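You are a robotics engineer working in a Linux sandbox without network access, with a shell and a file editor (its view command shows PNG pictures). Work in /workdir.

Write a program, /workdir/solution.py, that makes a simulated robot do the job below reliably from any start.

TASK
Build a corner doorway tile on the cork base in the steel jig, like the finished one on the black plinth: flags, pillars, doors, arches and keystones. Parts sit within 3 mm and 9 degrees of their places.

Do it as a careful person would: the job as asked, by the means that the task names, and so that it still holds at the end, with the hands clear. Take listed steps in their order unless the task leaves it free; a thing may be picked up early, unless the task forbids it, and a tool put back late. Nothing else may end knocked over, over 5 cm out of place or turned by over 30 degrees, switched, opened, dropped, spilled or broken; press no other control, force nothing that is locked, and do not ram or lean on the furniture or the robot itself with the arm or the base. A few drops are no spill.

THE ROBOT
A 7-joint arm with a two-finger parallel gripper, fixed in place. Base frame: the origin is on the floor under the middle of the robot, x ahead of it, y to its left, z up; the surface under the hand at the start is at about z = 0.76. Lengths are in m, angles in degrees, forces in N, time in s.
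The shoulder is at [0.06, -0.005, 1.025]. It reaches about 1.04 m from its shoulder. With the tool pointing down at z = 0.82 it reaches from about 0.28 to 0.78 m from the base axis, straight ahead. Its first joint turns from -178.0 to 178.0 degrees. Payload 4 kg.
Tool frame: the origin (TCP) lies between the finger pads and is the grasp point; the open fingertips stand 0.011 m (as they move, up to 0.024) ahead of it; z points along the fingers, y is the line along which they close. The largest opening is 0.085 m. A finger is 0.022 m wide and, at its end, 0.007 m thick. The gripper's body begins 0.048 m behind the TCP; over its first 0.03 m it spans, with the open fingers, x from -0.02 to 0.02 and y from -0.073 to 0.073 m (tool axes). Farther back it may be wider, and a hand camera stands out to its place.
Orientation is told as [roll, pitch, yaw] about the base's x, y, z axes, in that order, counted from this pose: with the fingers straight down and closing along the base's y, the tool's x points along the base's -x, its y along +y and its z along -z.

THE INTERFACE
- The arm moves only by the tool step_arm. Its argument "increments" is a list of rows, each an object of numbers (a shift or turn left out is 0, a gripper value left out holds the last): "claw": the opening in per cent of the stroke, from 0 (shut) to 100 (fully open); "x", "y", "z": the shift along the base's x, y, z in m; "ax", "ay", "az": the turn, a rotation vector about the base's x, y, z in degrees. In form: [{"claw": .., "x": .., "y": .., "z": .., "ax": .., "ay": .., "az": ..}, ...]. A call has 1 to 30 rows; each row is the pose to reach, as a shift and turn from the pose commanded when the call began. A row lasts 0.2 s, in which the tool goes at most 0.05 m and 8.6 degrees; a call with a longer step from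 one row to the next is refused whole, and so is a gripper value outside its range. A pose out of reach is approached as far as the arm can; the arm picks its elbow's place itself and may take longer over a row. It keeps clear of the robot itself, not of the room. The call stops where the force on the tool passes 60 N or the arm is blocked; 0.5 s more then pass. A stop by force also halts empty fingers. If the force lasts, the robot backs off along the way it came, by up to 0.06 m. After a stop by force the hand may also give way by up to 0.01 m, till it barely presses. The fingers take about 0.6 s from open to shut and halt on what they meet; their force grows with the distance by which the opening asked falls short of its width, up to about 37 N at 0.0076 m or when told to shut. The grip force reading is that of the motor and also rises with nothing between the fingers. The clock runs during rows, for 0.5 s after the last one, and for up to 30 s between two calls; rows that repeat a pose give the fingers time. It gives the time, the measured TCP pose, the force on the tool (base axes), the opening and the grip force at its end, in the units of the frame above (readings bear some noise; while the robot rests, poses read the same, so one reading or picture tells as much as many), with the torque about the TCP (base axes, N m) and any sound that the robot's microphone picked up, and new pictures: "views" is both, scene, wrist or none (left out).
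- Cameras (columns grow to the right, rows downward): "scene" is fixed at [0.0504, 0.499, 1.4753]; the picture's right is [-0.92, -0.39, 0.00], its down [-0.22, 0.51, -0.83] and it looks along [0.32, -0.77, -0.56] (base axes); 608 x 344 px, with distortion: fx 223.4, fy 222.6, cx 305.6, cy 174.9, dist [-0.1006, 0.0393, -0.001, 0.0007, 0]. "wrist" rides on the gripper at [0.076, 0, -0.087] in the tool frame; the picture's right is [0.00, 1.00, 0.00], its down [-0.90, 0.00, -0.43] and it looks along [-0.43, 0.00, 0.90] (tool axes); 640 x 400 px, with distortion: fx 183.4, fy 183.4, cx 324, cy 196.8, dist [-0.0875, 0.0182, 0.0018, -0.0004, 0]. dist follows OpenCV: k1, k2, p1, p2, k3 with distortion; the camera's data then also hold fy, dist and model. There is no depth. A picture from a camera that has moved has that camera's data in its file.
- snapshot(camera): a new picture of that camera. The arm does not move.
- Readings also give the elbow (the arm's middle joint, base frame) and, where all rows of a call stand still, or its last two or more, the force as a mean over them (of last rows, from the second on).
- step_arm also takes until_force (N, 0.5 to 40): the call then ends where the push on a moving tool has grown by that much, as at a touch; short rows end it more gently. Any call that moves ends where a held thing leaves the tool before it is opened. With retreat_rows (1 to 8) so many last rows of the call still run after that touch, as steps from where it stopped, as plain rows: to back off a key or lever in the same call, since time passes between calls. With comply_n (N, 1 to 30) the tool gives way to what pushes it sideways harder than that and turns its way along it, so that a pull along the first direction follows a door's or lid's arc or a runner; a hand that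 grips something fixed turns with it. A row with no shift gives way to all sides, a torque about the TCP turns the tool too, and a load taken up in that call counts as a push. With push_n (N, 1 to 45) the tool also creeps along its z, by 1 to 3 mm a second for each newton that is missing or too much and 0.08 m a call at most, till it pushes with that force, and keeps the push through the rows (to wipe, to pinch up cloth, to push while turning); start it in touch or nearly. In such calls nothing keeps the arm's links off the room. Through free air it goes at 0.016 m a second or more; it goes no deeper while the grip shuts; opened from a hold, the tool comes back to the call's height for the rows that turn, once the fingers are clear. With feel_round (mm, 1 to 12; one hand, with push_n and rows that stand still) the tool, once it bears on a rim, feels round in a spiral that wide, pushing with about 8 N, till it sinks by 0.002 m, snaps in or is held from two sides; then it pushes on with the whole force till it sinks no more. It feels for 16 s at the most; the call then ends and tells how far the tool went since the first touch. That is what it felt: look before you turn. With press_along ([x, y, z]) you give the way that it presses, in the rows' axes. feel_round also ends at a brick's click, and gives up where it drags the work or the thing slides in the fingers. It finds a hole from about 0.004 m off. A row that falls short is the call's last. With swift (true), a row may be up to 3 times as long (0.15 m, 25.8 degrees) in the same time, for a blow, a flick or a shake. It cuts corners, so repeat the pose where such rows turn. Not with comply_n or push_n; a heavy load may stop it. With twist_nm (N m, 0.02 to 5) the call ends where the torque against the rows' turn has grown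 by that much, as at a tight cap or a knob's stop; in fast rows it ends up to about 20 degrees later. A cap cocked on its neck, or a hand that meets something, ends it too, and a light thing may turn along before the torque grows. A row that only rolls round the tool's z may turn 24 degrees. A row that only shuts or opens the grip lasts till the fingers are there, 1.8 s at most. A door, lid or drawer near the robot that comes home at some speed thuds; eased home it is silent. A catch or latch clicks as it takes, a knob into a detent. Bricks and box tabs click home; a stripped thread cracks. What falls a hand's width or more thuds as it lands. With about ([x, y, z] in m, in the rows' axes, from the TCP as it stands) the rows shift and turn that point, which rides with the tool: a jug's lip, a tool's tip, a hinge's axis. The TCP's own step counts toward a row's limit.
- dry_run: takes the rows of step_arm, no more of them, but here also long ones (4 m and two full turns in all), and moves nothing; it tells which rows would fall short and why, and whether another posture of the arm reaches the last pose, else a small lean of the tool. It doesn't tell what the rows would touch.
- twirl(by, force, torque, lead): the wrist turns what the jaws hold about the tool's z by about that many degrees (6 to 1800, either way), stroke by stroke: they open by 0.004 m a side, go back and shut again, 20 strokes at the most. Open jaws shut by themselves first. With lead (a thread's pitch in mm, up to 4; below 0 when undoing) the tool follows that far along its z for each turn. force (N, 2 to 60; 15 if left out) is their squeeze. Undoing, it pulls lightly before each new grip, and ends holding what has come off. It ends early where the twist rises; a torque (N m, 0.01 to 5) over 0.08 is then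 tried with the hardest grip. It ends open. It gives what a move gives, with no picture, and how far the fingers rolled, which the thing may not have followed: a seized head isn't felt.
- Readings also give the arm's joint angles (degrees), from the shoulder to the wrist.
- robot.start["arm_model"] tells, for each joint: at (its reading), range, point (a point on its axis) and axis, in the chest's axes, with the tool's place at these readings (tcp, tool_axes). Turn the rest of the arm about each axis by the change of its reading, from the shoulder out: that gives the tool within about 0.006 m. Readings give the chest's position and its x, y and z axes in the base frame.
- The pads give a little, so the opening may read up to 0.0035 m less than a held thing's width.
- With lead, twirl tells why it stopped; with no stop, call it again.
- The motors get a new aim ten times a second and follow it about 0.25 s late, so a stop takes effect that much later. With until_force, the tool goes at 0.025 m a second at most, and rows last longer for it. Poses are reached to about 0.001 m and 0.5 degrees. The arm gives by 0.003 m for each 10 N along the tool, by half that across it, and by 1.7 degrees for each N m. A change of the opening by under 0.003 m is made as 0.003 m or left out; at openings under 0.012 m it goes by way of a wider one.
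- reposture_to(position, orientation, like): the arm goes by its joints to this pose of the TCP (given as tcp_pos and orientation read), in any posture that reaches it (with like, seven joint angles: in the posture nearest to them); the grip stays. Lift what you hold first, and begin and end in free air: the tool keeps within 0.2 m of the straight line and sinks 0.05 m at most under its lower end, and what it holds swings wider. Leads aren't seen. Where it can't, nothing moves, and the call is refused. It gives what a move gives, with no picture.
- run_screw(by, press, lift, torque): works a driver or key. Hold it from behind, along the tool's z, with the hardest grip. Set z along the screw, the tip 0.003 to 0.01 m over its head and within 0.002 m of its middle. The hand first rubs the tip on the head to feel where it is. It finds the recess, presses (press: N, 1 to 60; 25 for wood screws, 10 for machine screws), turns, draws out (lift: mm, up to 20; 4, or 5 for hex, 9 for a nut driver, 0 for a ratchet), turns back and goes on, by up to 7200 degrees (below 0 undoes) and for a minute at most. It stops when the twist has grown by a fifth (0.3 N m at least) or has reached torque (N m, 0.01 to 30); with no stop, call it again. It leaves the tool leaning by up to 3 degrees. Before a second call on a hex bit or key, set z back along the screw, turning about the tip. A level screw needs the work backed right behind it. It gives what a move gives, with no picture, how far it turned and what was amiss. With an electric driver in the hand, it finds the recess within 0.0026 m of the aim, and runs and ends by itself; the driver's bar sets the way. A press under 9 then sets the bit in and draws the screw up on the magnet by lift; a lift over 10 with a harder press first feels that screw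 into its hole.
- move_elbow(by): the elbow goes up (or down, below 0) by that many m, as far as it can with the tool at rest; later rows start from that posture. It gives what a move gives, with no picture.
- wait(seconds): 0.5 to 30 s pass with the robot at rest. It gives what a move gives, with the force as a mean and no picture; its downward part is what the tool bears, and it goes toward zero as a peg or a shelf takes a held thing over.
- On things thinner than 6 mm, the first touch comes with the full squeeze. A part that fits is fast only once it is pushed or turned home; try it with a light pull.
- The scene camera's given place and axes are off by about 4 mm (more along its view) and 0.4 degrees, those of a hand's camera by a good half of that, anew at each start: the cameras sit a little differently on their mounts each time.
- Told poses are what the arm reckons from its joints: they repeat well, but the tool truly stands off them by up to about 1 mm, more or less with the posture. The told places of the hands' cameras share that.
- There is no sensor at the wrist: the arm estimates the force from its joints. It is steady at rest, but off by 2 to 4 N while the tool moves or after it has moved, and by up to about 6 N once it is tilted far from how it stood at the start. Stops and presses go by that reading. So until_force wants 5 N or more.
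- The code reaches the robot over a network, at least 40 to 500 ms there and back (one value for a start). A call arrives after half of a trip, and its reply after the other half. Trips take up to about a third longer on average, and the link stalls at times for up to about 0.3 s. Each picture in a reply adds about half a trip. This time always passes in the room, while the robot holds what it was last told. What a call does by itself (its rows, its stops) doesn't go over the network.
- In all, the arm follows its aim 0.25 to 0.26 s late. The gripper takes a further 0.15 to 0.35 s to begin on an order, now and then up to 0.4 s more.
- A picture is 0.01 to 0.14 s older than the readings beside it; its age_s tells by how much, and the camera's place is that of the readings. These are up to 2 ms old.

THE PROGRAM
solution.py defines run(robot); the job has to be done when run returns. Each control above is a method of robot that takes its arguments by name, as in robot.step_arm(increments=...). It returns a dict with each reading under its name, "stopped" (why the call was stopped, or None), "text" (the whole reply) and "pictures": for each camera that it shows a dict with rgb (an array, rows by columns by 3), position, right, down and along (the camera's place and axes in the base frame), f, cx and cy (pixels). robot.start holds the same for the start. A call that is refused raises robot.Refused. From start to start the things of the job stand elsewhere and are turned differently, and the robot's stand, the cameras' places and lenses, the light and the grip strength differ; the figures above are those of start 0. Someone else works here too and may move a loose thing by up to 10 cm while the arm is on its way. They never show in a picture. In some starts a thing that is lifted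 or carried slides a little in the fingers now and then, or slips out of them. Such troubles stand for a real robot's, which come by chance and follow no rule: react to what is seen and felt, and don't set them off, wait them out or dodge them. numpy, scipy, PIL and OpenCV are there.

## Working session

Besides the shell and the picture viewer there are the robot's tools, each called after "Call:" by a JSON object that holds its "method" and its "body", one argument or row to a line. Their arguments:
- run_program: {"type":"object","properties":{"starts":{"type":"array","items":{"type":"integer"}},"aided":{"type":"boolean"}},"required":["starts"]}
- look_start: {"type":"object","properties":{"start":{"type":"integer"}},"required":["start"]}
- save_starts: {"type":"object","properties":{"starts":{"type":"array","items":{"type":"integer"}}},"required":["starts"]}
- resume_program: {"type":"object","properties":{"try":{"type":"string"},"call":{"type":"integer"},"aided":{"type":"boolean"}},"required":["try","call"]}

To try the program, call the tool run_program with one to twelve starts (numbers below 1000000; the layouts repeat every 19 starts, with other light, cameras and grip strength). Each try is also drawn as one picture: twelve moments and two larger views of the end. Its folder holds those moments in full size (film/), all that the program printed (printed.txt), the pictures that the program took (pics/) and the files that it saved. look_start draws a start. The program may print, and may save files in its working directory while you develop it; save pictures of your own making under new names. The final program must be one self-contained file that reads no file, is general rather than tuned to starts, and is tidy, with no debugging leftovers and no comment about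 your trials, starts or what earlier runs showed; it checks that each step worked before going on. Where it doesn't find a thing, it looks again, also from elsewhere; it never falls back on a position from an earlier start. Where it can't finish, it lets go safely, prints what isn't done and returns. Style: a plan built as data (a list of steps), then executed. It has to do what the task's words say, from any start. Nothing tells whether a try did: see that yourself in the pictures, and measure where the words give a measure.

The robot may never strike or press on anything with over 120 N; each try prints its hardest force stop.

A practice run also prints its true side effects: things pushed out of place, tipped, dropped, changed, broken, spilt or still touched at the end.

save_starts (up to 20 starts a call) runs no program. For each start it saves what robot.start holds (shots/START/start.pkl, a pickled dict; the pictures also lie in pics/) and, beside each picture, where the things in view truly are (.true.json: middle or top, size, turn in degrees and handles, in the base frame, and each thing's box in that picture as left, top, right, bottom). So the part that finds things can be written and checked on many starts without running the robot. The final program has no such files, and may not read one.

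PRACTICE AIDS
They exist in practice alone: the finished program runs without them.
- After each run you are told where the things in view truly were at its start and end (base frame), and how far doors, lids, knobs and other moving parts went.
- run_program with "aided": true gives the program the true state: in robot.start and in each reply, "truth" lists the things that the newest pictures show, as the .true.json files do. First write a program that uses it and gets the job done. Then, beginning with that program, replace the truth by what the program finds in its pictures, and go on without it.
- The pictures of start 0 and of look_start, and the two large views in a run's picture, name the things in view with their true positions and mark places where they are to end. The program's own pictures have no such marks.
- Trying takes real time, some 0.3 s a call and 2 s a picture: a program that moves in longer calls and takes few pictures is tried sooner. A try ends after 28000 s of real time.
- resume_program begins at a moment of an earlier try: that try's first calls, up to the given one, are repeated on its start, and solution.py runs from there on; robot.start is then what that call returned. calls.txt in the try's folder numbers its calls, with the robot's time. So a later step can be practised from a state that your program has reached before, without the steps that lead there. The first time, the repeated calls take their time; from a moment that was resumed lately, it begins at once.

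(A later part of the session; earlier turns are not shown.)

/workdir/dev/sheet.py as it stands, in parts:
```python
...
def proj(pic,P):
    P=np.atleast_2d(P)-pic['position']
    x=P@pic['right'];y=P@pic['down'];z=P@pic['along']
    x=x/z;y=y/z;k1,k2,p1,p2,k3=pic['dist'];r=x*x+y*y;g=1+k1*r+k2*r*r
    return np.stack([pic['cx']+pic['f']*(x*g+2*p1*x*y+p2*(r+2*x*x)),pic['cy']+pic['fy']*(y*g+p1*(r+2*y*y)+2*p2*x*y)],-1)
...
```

View /tmp/a.png

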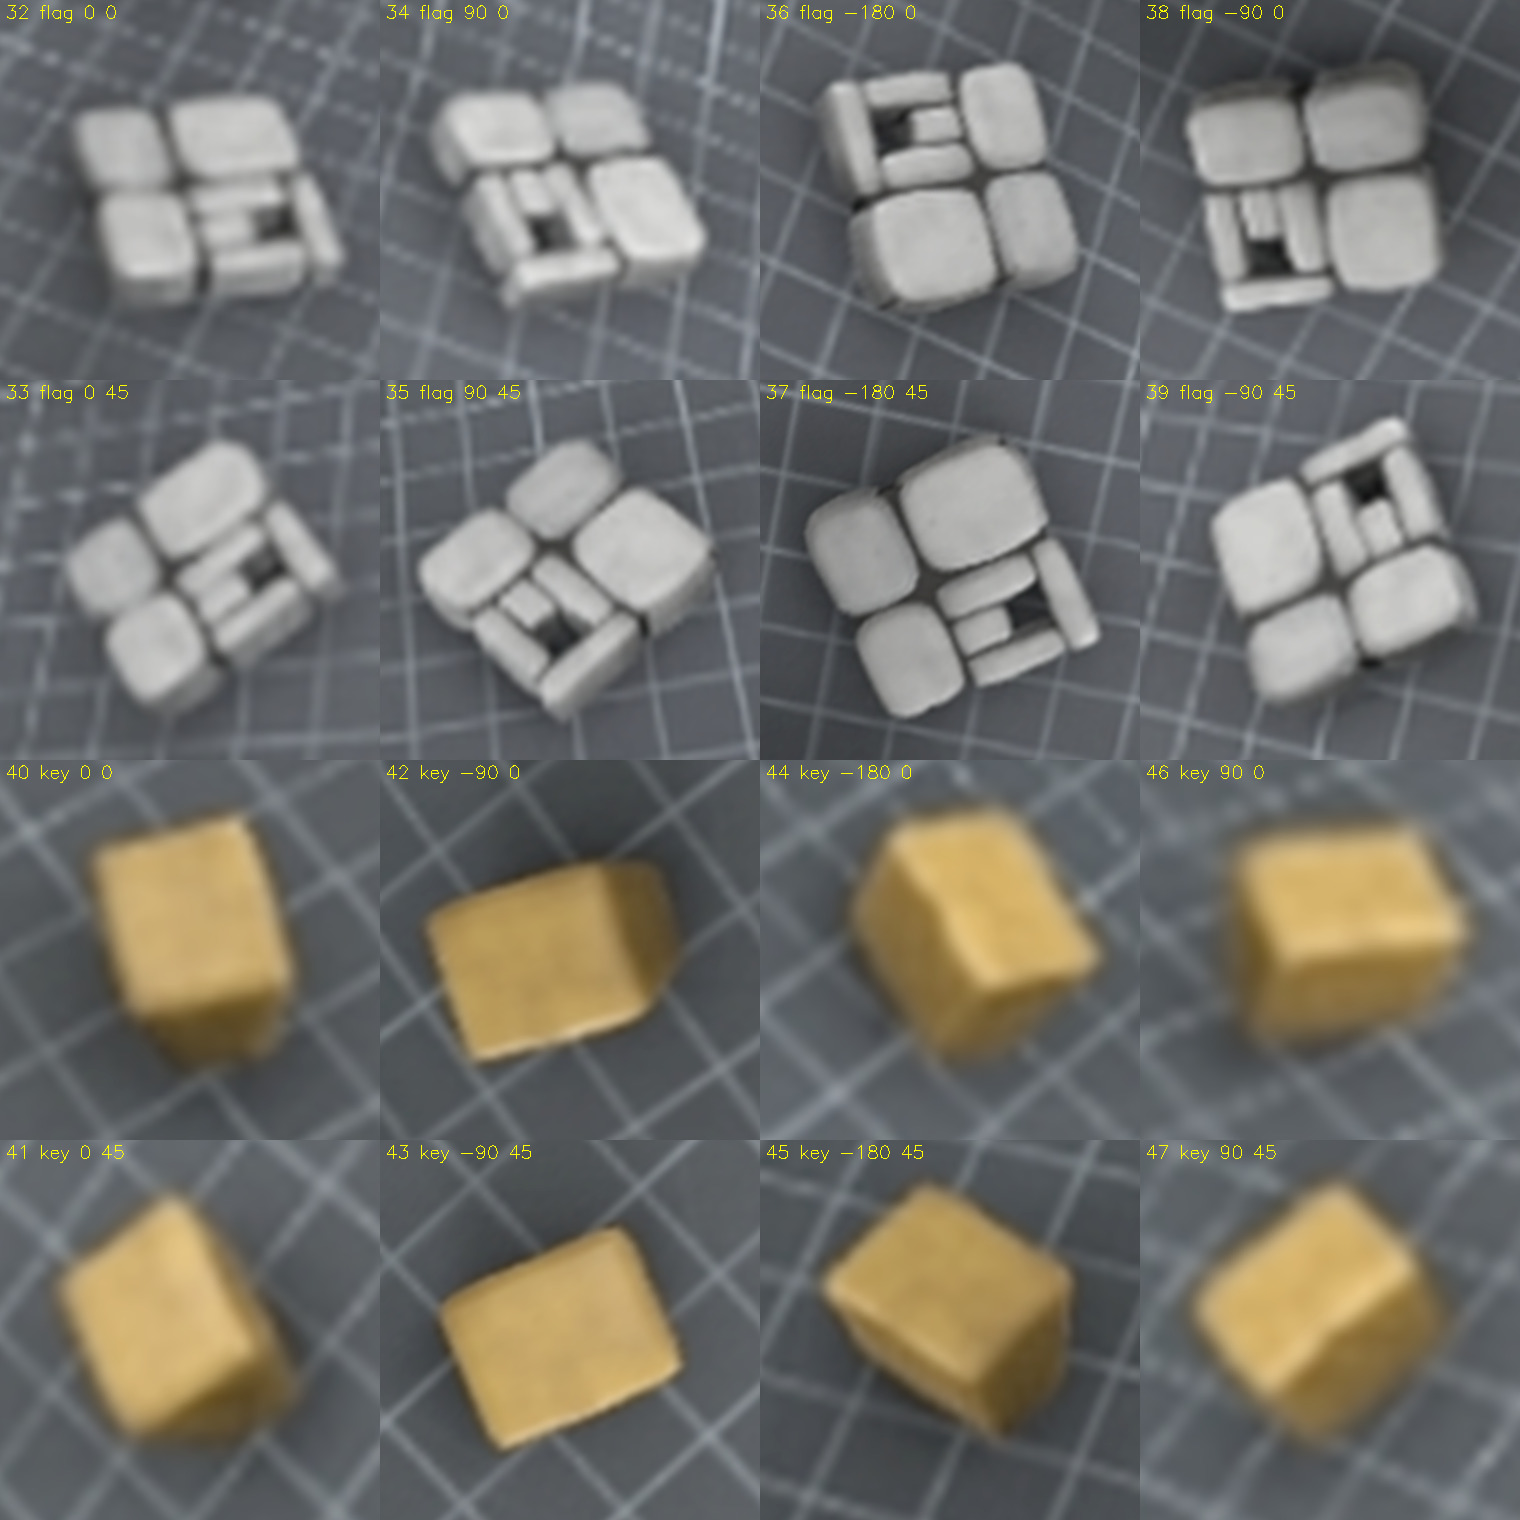

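View /tmp/c.png

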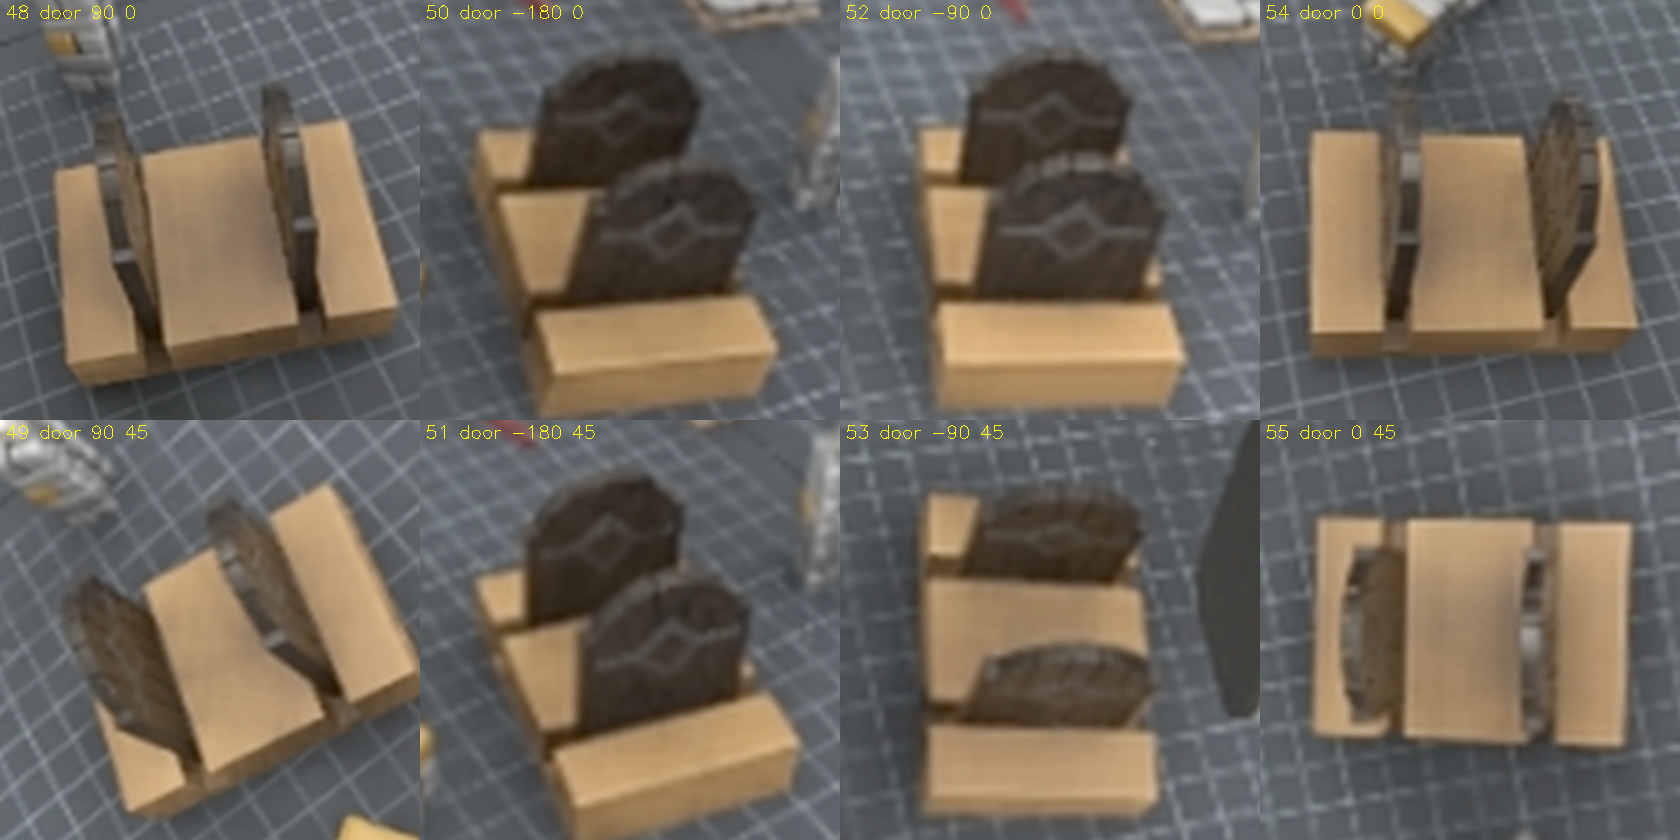

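```bash
cd /workdir; cat > dev/layouts.py <<'EOF'
import json,pickle,numpy as np
PARTS=('holed floor flag','plain floor flag','corner pillar','door jamb','plank door','stone arch','ochre keystone')
def things(i):
    t={}
    for c in ('wrist','scene'):
        for x in json.load(open(f'/workdir/shots/{i}/pics/000_{c}.true.json'))['things']: t[(x['name'],tuple(x['centre']))]=x
    return list(t.values())
EOF
cd dev; python3 -c "
from layouts import *
import cv2
for i in range(19):
    s=pickle.load(open(f'../shots/{i}/start.pkl','rb'))
    T=things(i); P=[x for x in T if x['name'] in PARTS]
    sh=s['arm_model']['point'][0]
    r=sorted((round(float(np.hypot(x['centre'][0]-sh[0],x['centre'][1]-sh[1])),3),x['name'][:9]) for x in P)
    C=np.array([x['centre'][:2] for x in P if x['name']!='plank door']);D=np.linalg.norm(C[:,None]-C[None],axis=2)+np.eye(len(C))
    print(i,len(P),sh,s['chest position'],r[0],r[-3:],round(D.min(),3),set(x['tilt'] for x in P),[ (x['name'],x['centre'][:2],x['yaw']) for x in T if x['name'] in('steel tile jig',)])
"
```

```text
0 13 [0.06, 0.0, -0.1284] [0.0001, 0.0001, 1.0249] (0.396, 'holed flo') [(0.625, 'holed flo'), (0.683, 'ochre key'), (0.711, 'holed flo')] 0.043 {0} [('steel tile jig', [0.527, -0.286], -135.0)]
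1 13 [0.06, 0.0, -0.1284] [0.0, -0.0, 1.0247] (0.377, 'door jamb') [(0.532, 'plank doo'), (0.584, 'door jamb'), (0.637, 'holed flo')] 0.062 {0} []
2 13 [0.06, 0.0, -0.1284] [-0.0001, 0.0, 1.0249] (0.392, 'stone arc') [(0.608, 'ochre key'), (0.664, 'holed flo'), (0.68, 'holed flo')] 0.061 {0} [('steel tile jig', [0.12, -0.525], 180.0)]
3 13 [0.06, 0.0, -0.1284] [-0.0001, -0.0001, 1.0249] (0.332, 'door jamb') [(0.528, 'holed flo'), (0.601, 'plain flo'), (0.625, 'ochre key')] 0.061 {0} []
4 13 [0.06, 0.0, -0.1284] [0.0001, 0.0001, 1.0248] (0.385, 'ochre key') [(0.618, 'holed flo'), (0.684, 'ochre key'), (0.712, 'holed flo')] 0.074 {0} [('steel tile jig', [0.491, -0.322], -135.0)]
5 13 [0.06, 0.0, -0.1284] [0.0001, 0.0001, 1.0249] (0.378, 'stone arc') [(0.71, 'holed flo'), (0.725, 'ochre key'), (0.763, 'holed flo')] 0.052 {0} []
6 13 [0.06, 0.0, -0.1284] [-0.0, 0.0, 1.0247] (0.392, 'stone arc') [(0.58, 'door jamb'), (0.663, 'ochre key'), (0.672, 'corner pi')] 0.051 {0} [('steel tile jig', [0.27, -0.525], -180.0)]
7 13 [0.06, 0.0, -0.1284] [-0.0002, 0.0001, 1.025] (0.432, 'door jamb') [(0.645, 'plain flo'), (0.671, 'holed flo'), (0.762, 'ochre key')] 0.056 {0} [('steel tile jig', [0.22, -0.525], -180.0)]
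8 13 [0.06, 0.0, -0.1284] [0.0001, 0.0001, 1.0247] (0.367, 'stone arc') [(0.552, 'holed flo'), (0.594, 'holed flo'), (0.682, 'holed flo')] 0.052 {0} []
9 13 [0.06, 0.0, -0.1284] [0.0001, -0.0001, 1.0249] (0.434, 'stone arc') [(0.664, 'ochre key'), (0.7, 'door jamb'), (0.793, 'plain flo')] 0.076 {0} []
10 13 [0.06, 0.0, -0.1284] [-0.0002, -0.0, 1.0248] (0.375, 'ochre key') [(0.572, 'plank doo'), (0.583, 'stone arc'), (0.695, 'holed flo')] 0.046 {0} [('steel tile jig', [0.22, -0.525], -180.0)]
11 13 [0.06, 0.0, -0.1284] [-0.0001, -0.0, 1.0245] (0.444, 'ochre key') [(0.66, 'stone arc'), (0.727, 'corner pi'), (0.737, 'plain flo')] 0.053 {0} [('steel tile jig', [0.527, -0.357], -135.0)]
12 13 [0.06, 0.0, -0.1284] [-0.0, -0.0, 1.0248] (0.31, 'holed flo') [(0.503, 'ochre key'), (0.537, 'plain flo'), (0.595, 'ochre key')] 0.059 {0} [('steel tile jig', [0.421, -0.251], -135.0)]
13 13 [0.06, 0.0, -0.1284] [0.0, -0.0, 1.025] (0.522, 'door jamb') [(0.707, 'ochre key'), (0.766, 'door jamb'), (0.836, 'holed flo')] 0.062 {0} []
14 13 [0.06, 0.0, -0.1284] [-0.0, -0.0001, 1.0246] (0.388, 'door jamb') [(0.6, 'ochre key'), (0.649, 'corner pi'), (0.761, 'holed flo')] 0.054 {0} [('steel tile jig', [0.22, -0.525], 180.0)]
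15 13 [0.06, 0.0, -0.1284] [-0.0, -0.0001, 1.0249] (0.466, 'holed flo') [(0.628, 'stone arc'), (0.671, 'ochre key'), (0.703, 'holed flo')] 0.044 {0} []
16 13 [0.06, 0.0, -0.1284] [-0.0, -0.0, 1.025] (0.454, 'holed flo') [(0.703, 'ochre key'), (0.733, 'holed flo'), (0.775, 'holed flo')] 0.07 {0} [('steel tile jig', [0.22, -0.575], 180.0)]
17 13 [0.06, 0.0, -0.1284] [-0.0001, -0.0, 1.0247] (0.349, 'corner pi') [(0.578, 'ochre key'), (0.623, 'door jamb'), (0.715, 'holed flo')] 0.055 {0} [('steel tile jig', [0.27, -0.475], 180.0)]
18 13 [0.06, 0.0, -0.1284] [0.0, 0.0001, 1.0248] (0.33, 'plank doo') [(0.637, 'door jamb'), (0.639, 'holed flo'), (0.738, 'plain flo')] 0.059 {0} []
```

```bash
cd /workdir; cat > dev/base.py <<'EOF'
import numpy as np, cv2, pickle, math, time
from scipy.spatial.transform import Rotation as Rot

DOWN = np.diag([-1.0, 1.0, -1.0])
SHOULDER = np.array([0.06, 0.0, 1.025])

def rotv(v):
    return Rot.from_rotvec(v, degrees=True).as_matrix()

def rz(deg):
    return rotv([0, 0, deg])

def wrap(a, period=360.0):
    return (a + period / 2) % period - period / 2

def azimuth(p):
    return math.degrees(math.atan2(p[1] - SHOULDER[1], p[0] - SHOULDER[0]))

def tool(yaw, tilt=0.0):
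    return rz(yaw) @ DOWN @ rotv([0, -tilt, 0])

def polar(p, R):
    axis = np.cross([0, 0, -1.0], R[:, 2]); s = np.linalg.norm(axis)
    lean = axis / s * math.degrees(math.atan2(s, -R[2, 2])) if s > 1e-9 else np.zeros(3)
    flat = rotv(-lean) @ R @ DOWN
    az = azimuth(p)
    roll = wrap(math.degrees(math.atan2(flat[1, 0], flat[0, 0])) - az - 180)
    return np.r_[az, np.hypot(*(p - SHOULDER)[:2]), p[2], roll, rz(-az) @ lean]

def unpolar(c):
    return SHOULDER * [1, 1, 0] + rz(c[0]) @ [c[1], 0, c[2]], rz(c[0]) @ rotv(c[4:]) @ rz(c[3] + 180) @ DOWN

def turn_between(A, B):
    return Rot.from_matrix(B @ A.T).as_rotvec(degrees=True)

class Arm:
    def __init__(s, robot):
        s.r = robot; s.log = []; s.take(robot.start)
    def take(s, r):
        s.last = r
        s.p = np.array(r['tcp_pos'], float); s.R = Rot.from_euler('xyz', r['orientation'], degrees=True).as_matrix() @ DOWN
        return r
    def follow(s, way, claw=None, **kw):
        while way:
            part, way = way[:20], way[20:]
            rows = []
            for q, R in part:
                row = dict(zip(('x', 'y', 'z', 'ax', 'ay', 'az'), map(float, np.r_[q - s.p, turn_between(s.R, R)])))
                if claw is not None: row['claw'] = float(claw)
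                rows.append(row)
            s.take(s.r.step_arm(increments=rows, **kw))
            if s.last['stopped']: break
        return s.last
    def go(s, p, R=None, step=0.04, **kw):
        p = np.array(p, float); R = s.R if R is None else R
        a, b = polar(s.p, s.R), polar(p, R)
        n = 1
        while True:
            way = [unpolar(a + (b - a) * k / n) for k in range(n + 1)]
            if all(np.linalg.norm(v[0] - u[0]) <= step and np.linalg.norm(turn_between(u[1], v[1])) <= 7.5 for u, v in zip(way, way[1:])): break
            n += 1
        return s.follow(way[1:], **kw)
    def grip(s, claw, n=1):
        return s.take(s.r.step_arm(increments=[{'claw': float(claw)}] * n))
    def snap(s, tag=''):
        r = s.r.snapshot(camera='wrist')
        s.log.append(dict(tag=tag, pic=r['pictures']['wrist'], truth=r.get('truth'), last={k: v for k, v in s.last.items() if k not in ('pictures',)}))
        return r
    def save(s, name='log.pkl'):
        pickle.dump(s.log, open(name, 'wb'))

def tcp_for_camera(cam, R):
    return np.array(cam) - R @ [0.076, 0, -0.087]
EOF
cat > dev/ex3.py <<'EOF'
def run(robot):
    a = Arm(robot)
    T = robot.start['truth']
    def rep(tag, p, R):
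        print(tag, ((a.p - p) * 1000).round(1), turn_between(R, a.R).round(1), a.last['joint angles'], a.last['ft_force'], a.last['stopped'])
    a.go([0.4, -0.2, 0.95], tool(120))
    J = np.array([0.421, -0.251, 0.0])
    for yaw in (135, 45, 0, 135, 225, 300, 225):
        for z in (0.95,) if yaw in (0, 300) else (0.95, 0.99):
            R = tool(yaw); p = tcp_for_camera(J + [0, 0, z], R)
            a.go(p, R); rep(f'jig {yaw}', p, R)
            a.snap(f'jig {yaw} {z}')
    p = a.p.copy(); R = a.R.copy()
    for d in ([1, 0, 0], [0.5, 0, 0], [-0.3, 0.3, 0], [0, -1, 0], [0, 0, -5], [0, 0, -20], [0, 0, 20], [2, 2, 0], [0, 0, 0]):
        p = p + np.array(d) / 1000
        a.go(p, R); rep(str(d), p, R)
    order = sorted([t for t in T if t['name'] in ('holed floor flag','plain floor flag','corner pillar','door jamb','stone arch','ochre keystone')], key=lambda t: azimuth(t['centre']))
    for t in order:
        c = np.array(t['centre']); az = azimuth(c)
        for k, (roll, off) in enumerate(((-100, 0.0), (0, 0.05), (100, 0.0))[::1 if polar(a.p, a.R)[3] < 0 else -1]):
            R = tool(az + 180 + roll, 0)
            p = tcp_for_camera(c, R) + R[:, 0] * off; p[2] = 0.855
            if np.hypot(*(p[:2] - [0.622, -0.021])) < 0.14: p[2] = 0.895
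            a.go([a.p[0], a.p[1], 0.90]); a.go([p[0], p[1], 0.90], R); a.go(p, R); rep(t['name'], p, R)
            a.snap(f"{t['name']} {t['centre']} {t['yaw']}")
    a.save()
EOF
cat dev/base.py dev/ex3.py > solution.py
```

```text
(no output)
```

Call:
{"method": "run_program", "body": {
  "starts": [12],
  "aided": true
}}

```text
start 12: the program ran to its end; ended at 231 s after 166 calls; force stops 0; side effects: none; picture: runs/005_start12/film.png
truly, at the start (base frame, m): holed floor flag middle [0.215, -0.271, 0.764], turned 155.0 degrees; holed floor flag middle [0.306, -0.188, 0.764], turned -94.0 degrees; holed floor flag middle [0.428, -0.081, 0.764], turned -9.0 degrees; plain floor flag middle [0.546, -0.229, 0.764], turned -3.0 degrees; corner pillar middle [0.271, -0.252, 0.798], turned 149.0 degrees; door jamb middle [0.2, -0.463, 0.788], turned -70.0 degrees; door jamb middle [0.397, -0.143, 0.788], turned 75.0 degrees; plank door middle [0.262, -0.411, 0.795], turned -147.0 degrees; plank door middle [0.239, -0.376, 0.795], turned -147.0 degrees; stone arch middle [0.322, -0.345, 0.774], turned 170.0 degrees; stone arch middle [0.474, -0.029, 0.774], turned 137.0 degrees; ochre keystone middle [0.548, -0.12, 0.768], turned -64.0 degrees; ochre keystone middle [0.63, -0.17, 0.768], turned -41.0 degrees; finished sample tile middle [0.622, -0.021, 0.818], turned -135.0 degrees; steel tile jig middle [0.421, -0.251, 0.777], turned -135.0 degrees; rough plaster cast middle [0.502, -0.361, 0.766], turned -135.0 degrees
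truly, at the end (base frame, m): holed floor flag middle [0.215, -0.271, 0.764], turned 155.0 degrees; holed floor flag middle [0.306, -0.188, 0.764], turned -94.0 degrees; holed floor flag middle [0.428, -0.081, 0.764], turned -9.0 degrees; plain floor flag middle [0.546, -0.229, 0.764], turned -3.0 degrees; corner pillar middle [0.271, -0.252, 0.798], turned 149.0 degrees; door jamb middle [0.2, -0.463, 0.788], turned -70.0 degrees; door jamb middle [0.397, -0.143, 0.788], turned 75.0 degrees; plank door middle [0.262, -0.411, 0.795], turned -147.0 degrees; plank door middle [0.239, -0.376, 0.795], turned -147.0 degrees; stone arch middle [0.322, -0.345, 0.774], turned 170.0 degrees; stone arch middle [0.474, -0.029, 0.774], turned 137.0 degrees; ochre keystone middle [0.548, -0.12, 0.768], turned -64.0 degrees; ochre keystone middle [0.63, -0.17, 0.768], turned -41.0 degrees; finished sample tile middle [0.622, -0.021, 0.818], turned -135.0 degrees; steel tile jig middle [0.421, -0.251, 0.777], turned -135.0 degrees; open tile box middle [0.781, -0.074, 0.777], turned -135.0 degrees
0.   0.4] [ 0.1  0.4 -0.3] [-47.2, 22.8, 19.7, 120.6, -11.5, 38.7, 124.2] [-1.5, 1.0, -0.2] None
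holed floor flag [-0.2 -0.9  0.4] [ 0.   0.1 -0.3] [-38.0, 20.7, 16.2, 123.9, -9.5, 36.7, 123.2] [-0.4, 1.1, -1.9] None
holed floor flag [-0.4  0.4 -0.6] [-0.   0.3  0.1] [-10.6, 17.2, 33.0, 132.6, -16.3, 34.1, 18.7] [-1.7, 1.4, -1.0] None
holed floor flag [-1.1 -0.2 -0.3] [0.1 0.1 0.1] [12.9, 25.9, 50.0, 125.0, -30.2, 41.8, -79.7] [-0.9, 0.5, -0.3] None
plain floor flag [-0.6  0.3  0.3] [0.1 0.1 0. ] [4.3, 48.1, 41.4, 79.7, -33.0, 64.7, -83.5] [-0.2, 2.0, 0.5] None
plain floor flag [-0.5 -0.5 -0.6] [ 0.1 -0.  -0.1] [-14.8, 38.9, 17.4, 89.5, -13.6, 53.8, 11.4] [-2.2, 0.8, -0.8] None
plain floor flag [ 0.9  0.5 -0.6] [-0.1  0.1 -0.2] [-36.4, 43.7, -6.2, 78.4, 5.2, 58.2, 103.8] [-2.5, 0.4, 0.0] None
door jamb [ 0.6  0.3 -1. ] [ 0.2  0.1 -0. ] [-40.7, 26.5, -8.6, 113.4, 5.7, 40.7, 105.7] [-0.3, 2.5, -0.4] None
door jamb [-1.2 -0.8  0.2] [-0.3 -0.1  0.1] [-13.5, 21.1, 12.4, 122.8, -7.1, 36.6, 7.9] [-0.7, 0.4, 0.3] None
door jamb [-0.7 -0.3  0.2] [0.1 0.2 0.3] [11.0, 27.8, 31.7, 114.6, -20.9, 43.4, -89.5] [-2.1, 1.2, 0.9] None
ochre keystone [-0.   0.   0.2] [0.  0.1 0. ] [3.0, 50.1, 29.2, 60.9, -22.8, 74.3, -93.4] [-0.3, 1.2, 0.5] None
ochre keystone [ 0.1  0.2 -0.6] [ 0.1  0.1 -0.3] [-13.9, 45.0, 5.3, 75.2, -4.5, 60.1, 3.0] [-2.0, -0.2, 0.4] None
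ochre keystone [ 0.8 -0.4  0.2] [-0.2  0.1  0. ] [-31.4, 52.2, -17.4, 62.5, 15.0, 67.4, 98.1] [-2.3, 1.5, -0.2] None
ochre keystone [-0.5  0.2  0.4] [0.  0.1 0.2] [-33.5, 41.2, -19.1, 86.1, 15.2, 55.3, 96.4] [0.8, 0.2, 0.3] None
ochre keystone [-0.2 -0.  -0.2] [-0.  -0.2  0.1] [-10.7, 31.1, 4.9, 94.0, -3.2, 54.8, 3.1] [-0.5, 1.6, -2.2] None
ochre keystone [0.3 0.7 0.3] [ 0.2 -0.3  0.1] [12.0, 38.2, 30.0, 85.0, -20.7, 62.0, -91.3] [-1.8, 1.1, -1.1] None
holed floor flag [ 0.6 -0.6  0.2] [-0.3  0.1  0.2] [19.7, 28.7, 29.5, 112.4, -19.4, 44.0, -91.2] [-0.7, 0.2, 0.0] None
holed floor flag [-0.5 -0.9  0.1] [0.1 0.5 0. ] [-6.0, 22.5, 8.8, 120.1, -5.4, 38.3, 6.0] [-1.0, 0.9, -0.3] None
holed floor flag [ 0.1  0.4 -0.1] [ 0.1 -0.1  0.3] [-32.0, 27.5, -11.6, 111.6, 7.9, 41.6, 103.5] [-0.9, 1.3, -0.2] None
stone arch [0.1 0.3 0.5] [0.1 0.1 0.1] [-22.9, 31.4, -12.7, 104.2, 9.1, 45.6, 101.7] [-0.4, 0.2, 0.1] None
stone arch [ 1.1  1.1 -0.1] [-0.1  0.2  0.2] [2.2, 26.2, 8.3, 113.2, -5.5, 41.2, 5.6] [-0.8, 0.1, -0.9] None
stone arch [ 0.  -0.2 -0.7] [-0.1  0.  -0.2] [27.5, 32.8, 31.6, 105.7, -22.4, 47.8, -88.8] [-0.9, 0.8, -1.0] None
```

```bash
cd /workdir; cat runs/005_start12/printed.txt | head -42
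```

```text
jig 135 [-0.2 -0.1 -0.2] [ 0.1  0.4 -0.5] [-23.5, 23.0, 12.2, 117.2, -7.1, 40.8, -5.3] [0.4, 0.2, -1.5] None
jig 135 [0. 1. 0.] [ 0.1 -0.3 -0.1] [-22.8, 18.2, 12.9, 114.5, -5.7, 47.7, -6.1] [0.0, 0.8, 0.3] None
jig 45 [ 0.5 -0.  -0.3] [-0.   0.3  0.3] [-3.6, 35.0, 33.4, 100.0, -23.4, 52.4, -88.0] [-1.2, 0.6, 0.5] None
jig 45 [-0.8 -1.2  0.3] [ 0.1 -0.2 -0.1] [-2.5, 31.3, 35.2, 97.6, -21.0, 57.6, -89.9] [-1.8, 1.1, 0.4] None
jig 0 [-0.1  0.3  0.1] [0.1 0.  0. ] [-3.8, 42.4, 44.2, 91.1, -32.9, 60.2, -122.6] [-1.4, 1.2, 0.0] None
jig 135 [-0.2  0.7 -0.1] [-0.1 -0.1  0.1] [-25.1, 22.5, 10.1, 117.7, -6.0, 40.0, -5.8] [-2.0, 2.7, 0.0] None
jig 135 [ 0.2 -0.8  0. ] [-0.1 -0.1  0. ] [-24.3, 18.2, 11.0, 114.4, -4.6, 47.5, -7.1] [-0.8, 0.5, 0.5] None
jig 225 [ 0.1 -0.2 -0.3] [-0.1  0.4 -0.1] [-51.6, 30.2, -10.0, 104.2, 7.5, 46.4, 82.7] [-0.6, 1.4, -0.8] None
jig 225 [0.2 0.5 0.7] [-0.1 -0.1 -0.3] [-52.5, 26.3, -10.9, 101.4, 6.1, 52.7, 83.8] [-1.1, 1.0, 0.1] None
jig 300 [-0.4  0.3 -0.9] [0.2 0.2 0.3] [-55.5, 41.4, -28.6, 87.7, 22.1, 56.9, 141.0] [-1.8, 1.8, 0.4] None
jig 225 [ 0.2 -0.5  0.9] [-0.1  0.1 -0.1] [-51.6, 30.0, -9.6, 104.2, 6.7, 46.3, 83.5] [-0.9, -0.3, -0.4] None
jig 225 [-0.2  0.3 -0.2] [-0.1 -0.   0.1] [-52.2, 26.3, -10.3, 101.5, 5.9, 52.6, 84.4] [-0.9, 1.0, -0.2] None
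[1, 0, 0] [ 0.8 -0.4 -0.2] [ 0.1  0.1 -0. ] [-52.0, 26.6, -10.3, 101.1, 5.9, 52.9, 84.3] [-0.9, -0.1, 0.3] None
[0.5, 0, 0] [-0.2  0.7 -0.1] [ 0.1  0.1 -0. ] [-52.0, 26.5, -10.3, 101.3, 5.9, 52.8, 84.2] [-1.4, 1.8, 0.4] None
[-0.3, 0.3, 0] [-0.2 -0.1 -0.1] [ 0.1  0.1 -0.1] [-52.0, 26.5, -10.3, 101.2, 5.9, 52.8, 84.3] [-1.2, 1.6, -0.9] None
[0, -1, 0] [ 0.2  0.2 -0.1] [-0.3 -0.4  0. ] [-52.3, 26.1, -10.4, 101.9, 5.8, 51.9, 84.4] [-0.6, 1.8, -1.0] None
[0, 0, -5] [-0.5 -0.3  0.6] [ 0.1  0.1 -0. ] [-52.1, 26.9, -10.2, 101.5, 6.0, 52.2, 84.4] [-1.2, 1.1, -0.6] None
[0, 0, -20] [ 0.5 -0.6 -0.4] [ 0.1  0.1 -0. ] [-51.7, 28.9, -9.9, 102.9, 6.5, 48.8, 83.8] [-0.7, 0.7, -0.5] None
[0, 0, 20] [-0.3  0.9  0.1] [-0.4 -0.   0. ] [-51.7, 26.6, -10.1, 102.2, 6.3, 51.4, 83.8] [-0.2, 0.7, 1.1] None
[2, 2, 0] [ 0.2 -0.4  0.3] [ 0.2 -0.4 -0. ] [-52.1, 26.8, -10.4, 101.8, 5.6, 51.6, 84.4] [-0.6, 0.4, -0.4] None
[0, 0, 0] [ 0.2 -0.5  0.1] [ 0.1  0.1 -0. ] [-51.7, 27.0, -10.2, 101.4, 6.0, 52.1, 83.9] [-1.2, 1.4, -0.9] None
door jamb [-0.3 -0.4 -0.6] [ 0.1  0.  -0. ] [-83.6, 37.6, -2.8, 90.7, 2.2, 51.8, 106.9] [0.3, 0.6, 0.3] None
door jamb [-0.3  0.6 -0.6] [ 0.4 -0.2  0.3] [-59.6, 33.7, 20.8, 100.6, -15.5, 48.8, 14.6] [-2.2, 0.4, 0.7] None
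door jamb [-0.8 -0.3 -0.7] [0.1 0.2 0.1] [-38.1, 43.5, 45.0, 91.8, -34.2, 59.5, -79.9] [-0.5, 0.4, -0.1] None
holed floor flag [-0.2 -0.8 -0.2] [ 0.4  0.1 -0.1] [-13.3, 25.3, 45.7, 124.0, -27.6, 41.5, -82.7] [-1.5, 0.7, 1.0] None
holed floor flag [-0.6  0.2 -0.4] [-0.   0.2 -0.4] [-36.9, 17.1, 28.9, 132.1, -14.4, 33.9, 16.2] [-0.7, 0.6, -1.0] None
holed floor flag [ 0.3  1.3 -0.4] [-0.  -0.1  0.3] [-63.2, 20.6, 13.0, 123.9, -7.9, 36.1, 121.9] [-0.6, 0.4, 0.4] None
stone arch [-1.2 -0.1  0.6] [-0.2 -0.4  0.1] [-56.7, 32.0, 9.0, 101.8, -6.9, 46.5, 116.3] [-1.2, 0.1, -0.3] None
stone arch [ 0.  -0.1 -0.3] [0.2 0.3 0.3] [-29.6, 30.4, 32.8, 110.6, -22.2, 45.8, 22.1] [-0.8, 1.4, -0.1] None
stone arch [-0.6  0.7  0. ] [-0.1  0.   0.1] [-7.3, 42.8, 57.9, 102.9, -42.0, 58.9, -71.0] [-0.5, 0.6, -1.2] None
corner pillar [ 0.   0.5 -0.3] [0.2 0.1 0.1] [5.9, 33.0, 62.0, 121.8, -39.6, 49.0, -69.6] [-1.0, 0.3, -0.3] None
corner pillar [-0.7  0.1 -0.1] [-0.1  0.2  0.1] [-18.1, 20.4, 40.6, 129.6, -21.9, 36.8, 24.9] [-1.6, 1.7, 0.4] None
corner pillar [ 0.2 -0.   0.4] [ 0.1  0.4 -0.3] [-47.2, 22.8, 19.7, 120.6, -11.5, 38.7, 124.2] [-1.5, 1.0, -0.2] None
holed floor flag [-0.2 -0.9  0.4] [ 0.   0.1 -0.3] [-38.0, 20.7, 16.2, 123.9, -9.5, 36.7, 123.2] [-0.4, 1.1, -1.9] None
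holed floor flag [-0.4  0.4 -0.6] [-0.   0.3  0.1] [-10.6, 17.2, 33.0, 132.6, -16.3, 34.1, 18.7] [-1.7, 1.4, -1.0] None
holed floor flag [-1.1 -0.2 -0.3] [0.1 0.1 0.1] [12.9, 25.9, 50.0, 125.0, -30.2, 41.8, -79.7] [-0.9, 0.5, -0.3] None
plain floor flag [-0.6  0.3  0.3] [0.1 0.1 0. ] [4.3, 48.1, 41.4, 79.7, -33.0, 64.7, -83.5] [-0.2, 2.0, 0.5] None
plain floor flag [-0.5 -0.5 -0.6] [ 0.1 -0.  -0.1] [-14.8, 38.9, 17.4, 89.5, -13.6, 53.8, 11.4] [-2.2, 0.8, -0.8] None
plain floor flag [ 0.9  0.5 -0.6] [-0.1  0.1 -0.2] [-36.4, 43.7, -6.2, 78.4, 5.2, 58.2, 103.8] [-2.5, 0.4, 0.0] None
door jamb [ 0.6  0.3 -1. ] [ 0.2  0.1 -0. ] [-40.7, 26.5, -8.6, 113.4, 5.7, 40.7, 105.7] [-0.3, 2.5, -0.4] None
door jamb [-1.2 -0.8  0.2] [-0.3 -0.1  0.1] [-13.5, 21.1, 12.4, 122.8, -7.1, 36.6, 7.9] [-0.7, 0.4, 0.3] None
door jamb [-0.7 -0.3  0.2] [0.1 0.2 0.3] [11.0, 27.8, 31.7, 114.6, -20.9, 43.4, -89.5] [-2.1, 1.2, 0.9] None
```

```bash
cd /workdir/dev; cat >> sheet.py <<'EOF'
def ortho(pic,c,yaw,z,half,n):
    g=np.linspace(-half,half,n);X,Y=np.meshgrid(g,-g);a=np.radians(yaw)
    P=np.stack([c[0]+np.cos(a)*X-np.sin(a)*Y,c[1]+np.sin(a)*X+np.cos(a)*Y,z+0*X],-1).reshape(-1,3)
    uv=proj(pic,P).reshape(n,n,2).astype(np.float32)
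    return cv2.remap(pic['rgb'],uv[...,0],uv[...,1],cv2.INTER_LANCZOS4)[...,::-1].copy()
def tile(ims,cols,out):
    ims=list(ims)
    while len(ims)%cols: ims.append(ims[0]*0)
    cv2.imwrite(out,np.vstack([np.hstack(ims[k:k+cols]) for k in range(0,len(ims),cols)]))
def ticks(im,half,step=0.005):
    n=im.shape[0]
    for v in np.arange(-int(half/step),int(half/step)+1)*step:
        p=int(round((v+half)/(2*half)*(n-1)));L=12 if abs(v)<1e-9 else 5
        for a,b in (((p,0),(p,L)),((p,n-L),(p,n)),((0,p),(L,p)),((n-L,p),(n,p))): cv2.line(im,a,b,(0,0,255),1)
    return im
EOF
python3 -c "
from sheet import *
import re
log=pickle.load(open('../runs/005_start12/log.pkl','rb'))
H={'holed':.769,'plain':.769,'corner':.836,'door':.808,'stone':.788,'ochre':.777}
ims={}
for i,l in enumerate(log):
    m=re.match(r'(\w+) .*\[(.*)\] (.*)',l['tag'])
    if not m: continue
    c=eval(m[2]);k=m[1];half={'stone':.034,'holed':.024,'plain':.024}.get(k,.015)
    if (i-12)%3==1: continue
    im=ticks(ortho(l['pic'],c,float(m[3]),H[k],half,300),half);cv2.putText(im,str(i),(15,25),0,.6,(0,255,255),1)
    ims.setdefault(k,[]).append(im)
tile(ims['holed']+ims['plain']+ims['door']+ims['corner']+ims['stone']+ims['ochre'],6,'/tmp/a.png')
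"
```

```text
(no output)
```

View /tmp/a.png

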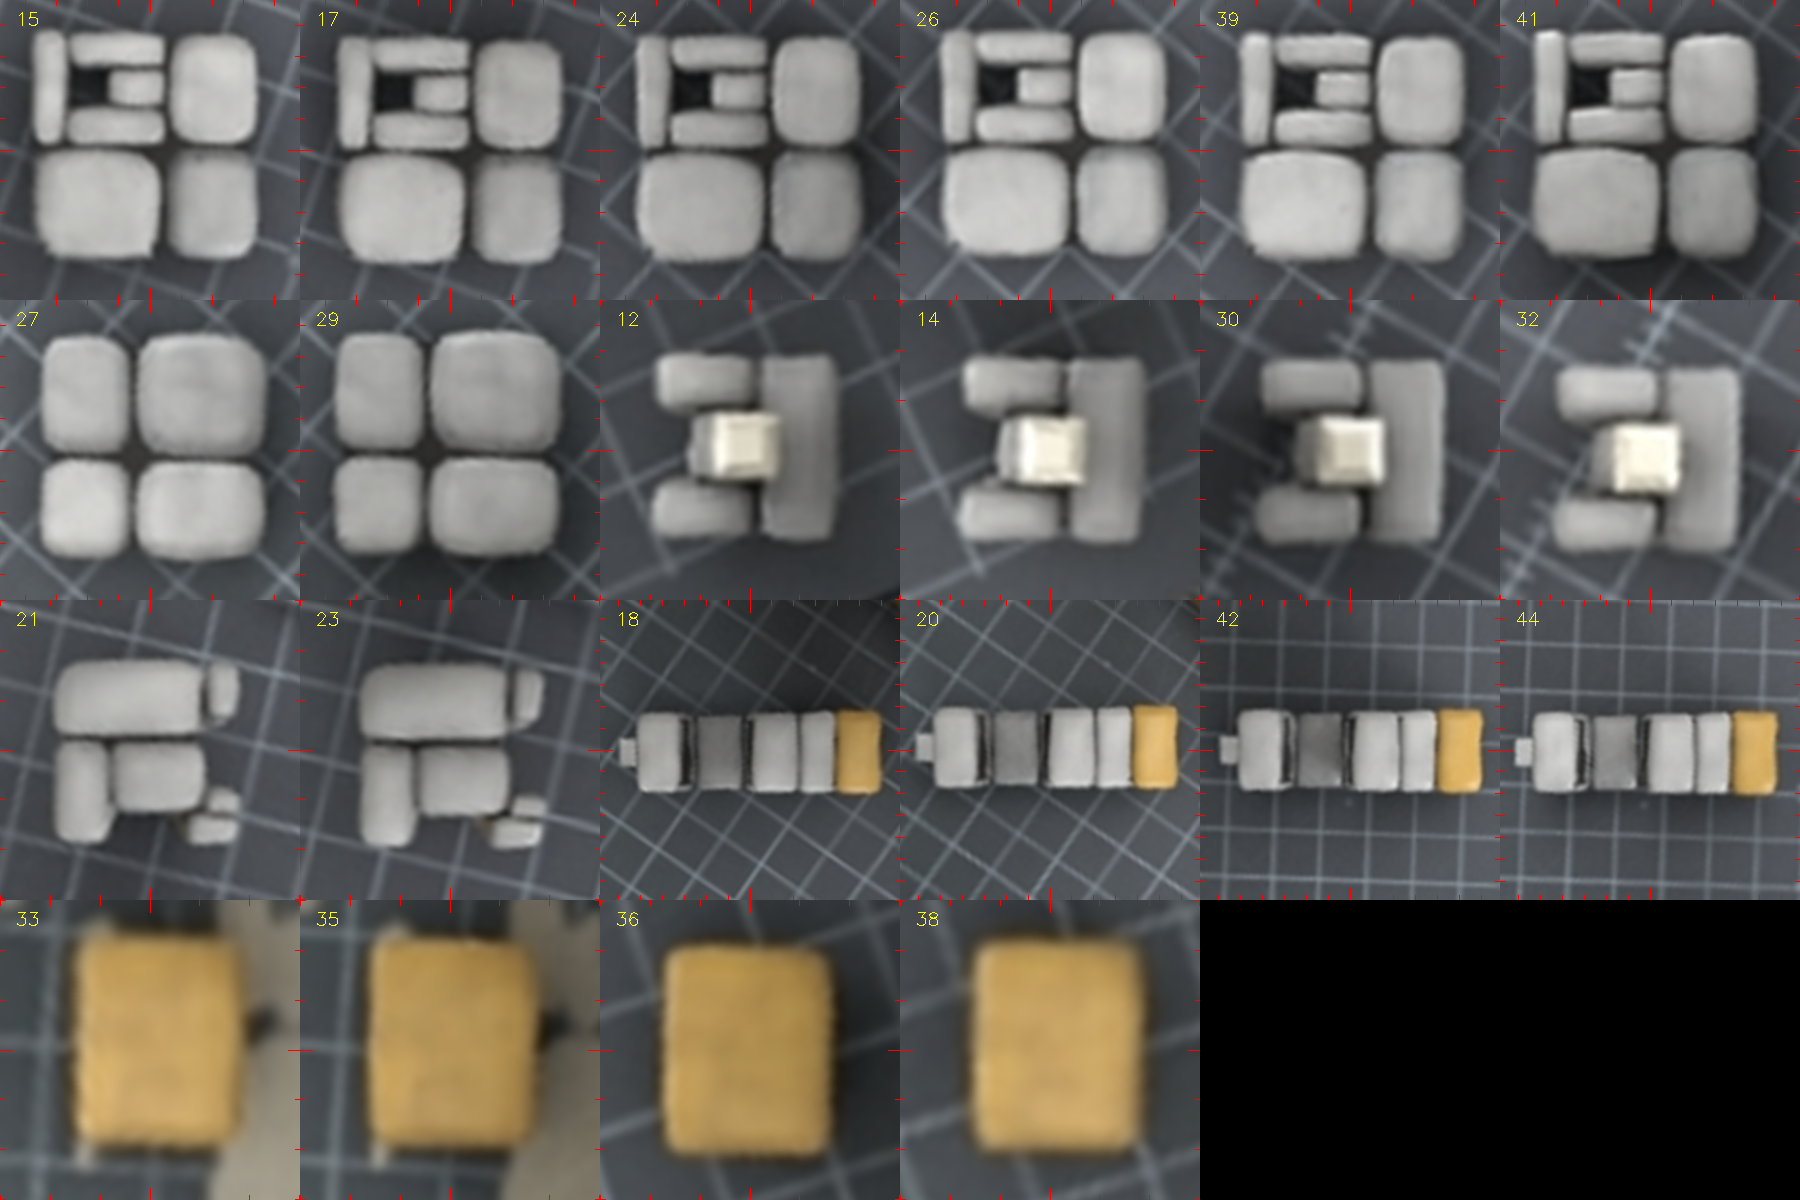

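```bash
cd /workdir/dev; cat >> sheet.py <<'EOF'
def plane(pic,o,u,v,hu,hv,ppm):
    X,Y=np.meshgrid(np.arange(-hu,hu+1e-9,1/ppm),-np.arange(-hv,hv+1e-9,1/ppm))
    P=np.array(o)+X.reshape(-1,1)*u+Y.reshape(-1,1)*v
    uv=proj(pic,P).reshape(*X.shape,2).astype(np.float32)
    im=cv2.remap(pic['rgb'],uv[...,0],uv[...,1],cv2.INTER_LANCZOS4)[...,::-1].copy()
    return im
def grid(im,ppm,step=0.01):
    h,w=im.shape[:2];o=im.copy()
    for k in range(-20,21):
        cv2.line(o,(int(round((w-1)/2+k*step*ppm)),0),(int(round((w-1)/2+k*step*ppm)),h),(0,0,255) if k==0 else (255,255,0),1)
        cv2.line(o,(0,int(round((h-1)/2+k*step*ppm))),(w,int(round((h-1)/2+k*step*ppm))),(0,0,255) if k==0 else (255,255,0),1)
    return cv2.addWeighted(im,.65,o,.35,0)
def axes(yaw):
    a=np.radians(yaw);return np.array([np.cos(a),np.sin(a),0]),np.array([-np.sin(a),np.cos(a),0]),np.array([0,0,1.])
EOF
python3 -c "
from sheet import *
log=pickle.load(open('../runs/005_start12/log.pkl','rb'))
l4=pickle.load(open('../runs/004_start12/log.pkl','rb'))
l3=pickle.load(open('../runs/003_start12/log.pkl','rb'))
X,Y,Z=axes(-135)
ims=[grid(plane(log[0]['pic'],(0.421,-0.251,.769),X,Y,.065,.065,4600),4600)]
for i in (17,21): ims.append(grid(plane(l4[i]['pic'],(0.421,-0.251,.769),X,Y,.065,.065,4600),4600))
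tile(ims,3,'/tmp/a.png')
S=np.array([0.622,-0.021,.83])
g=lambda im:(255*(im/255.)**.6).astype(np.uint8)
ims=[grid(g(plane(l3[i]['pic'],S+o,u,Z,.05,.05,6000)),6000) for i,o,u in ((2,-.019*X,Y),(9,-.038*X,-Y),(6,.038*Y,-X))]
tile(ims,3,'/tmp/b.png')
a=cv2.imread('/tmp/a.png');b=cv2.imread('/tmp/b.png');cv2.imwrite('/tmp/a.png',np.vstack([a[:,:1790],b[:,:1790]]))
"
```

```text
(no output)
```

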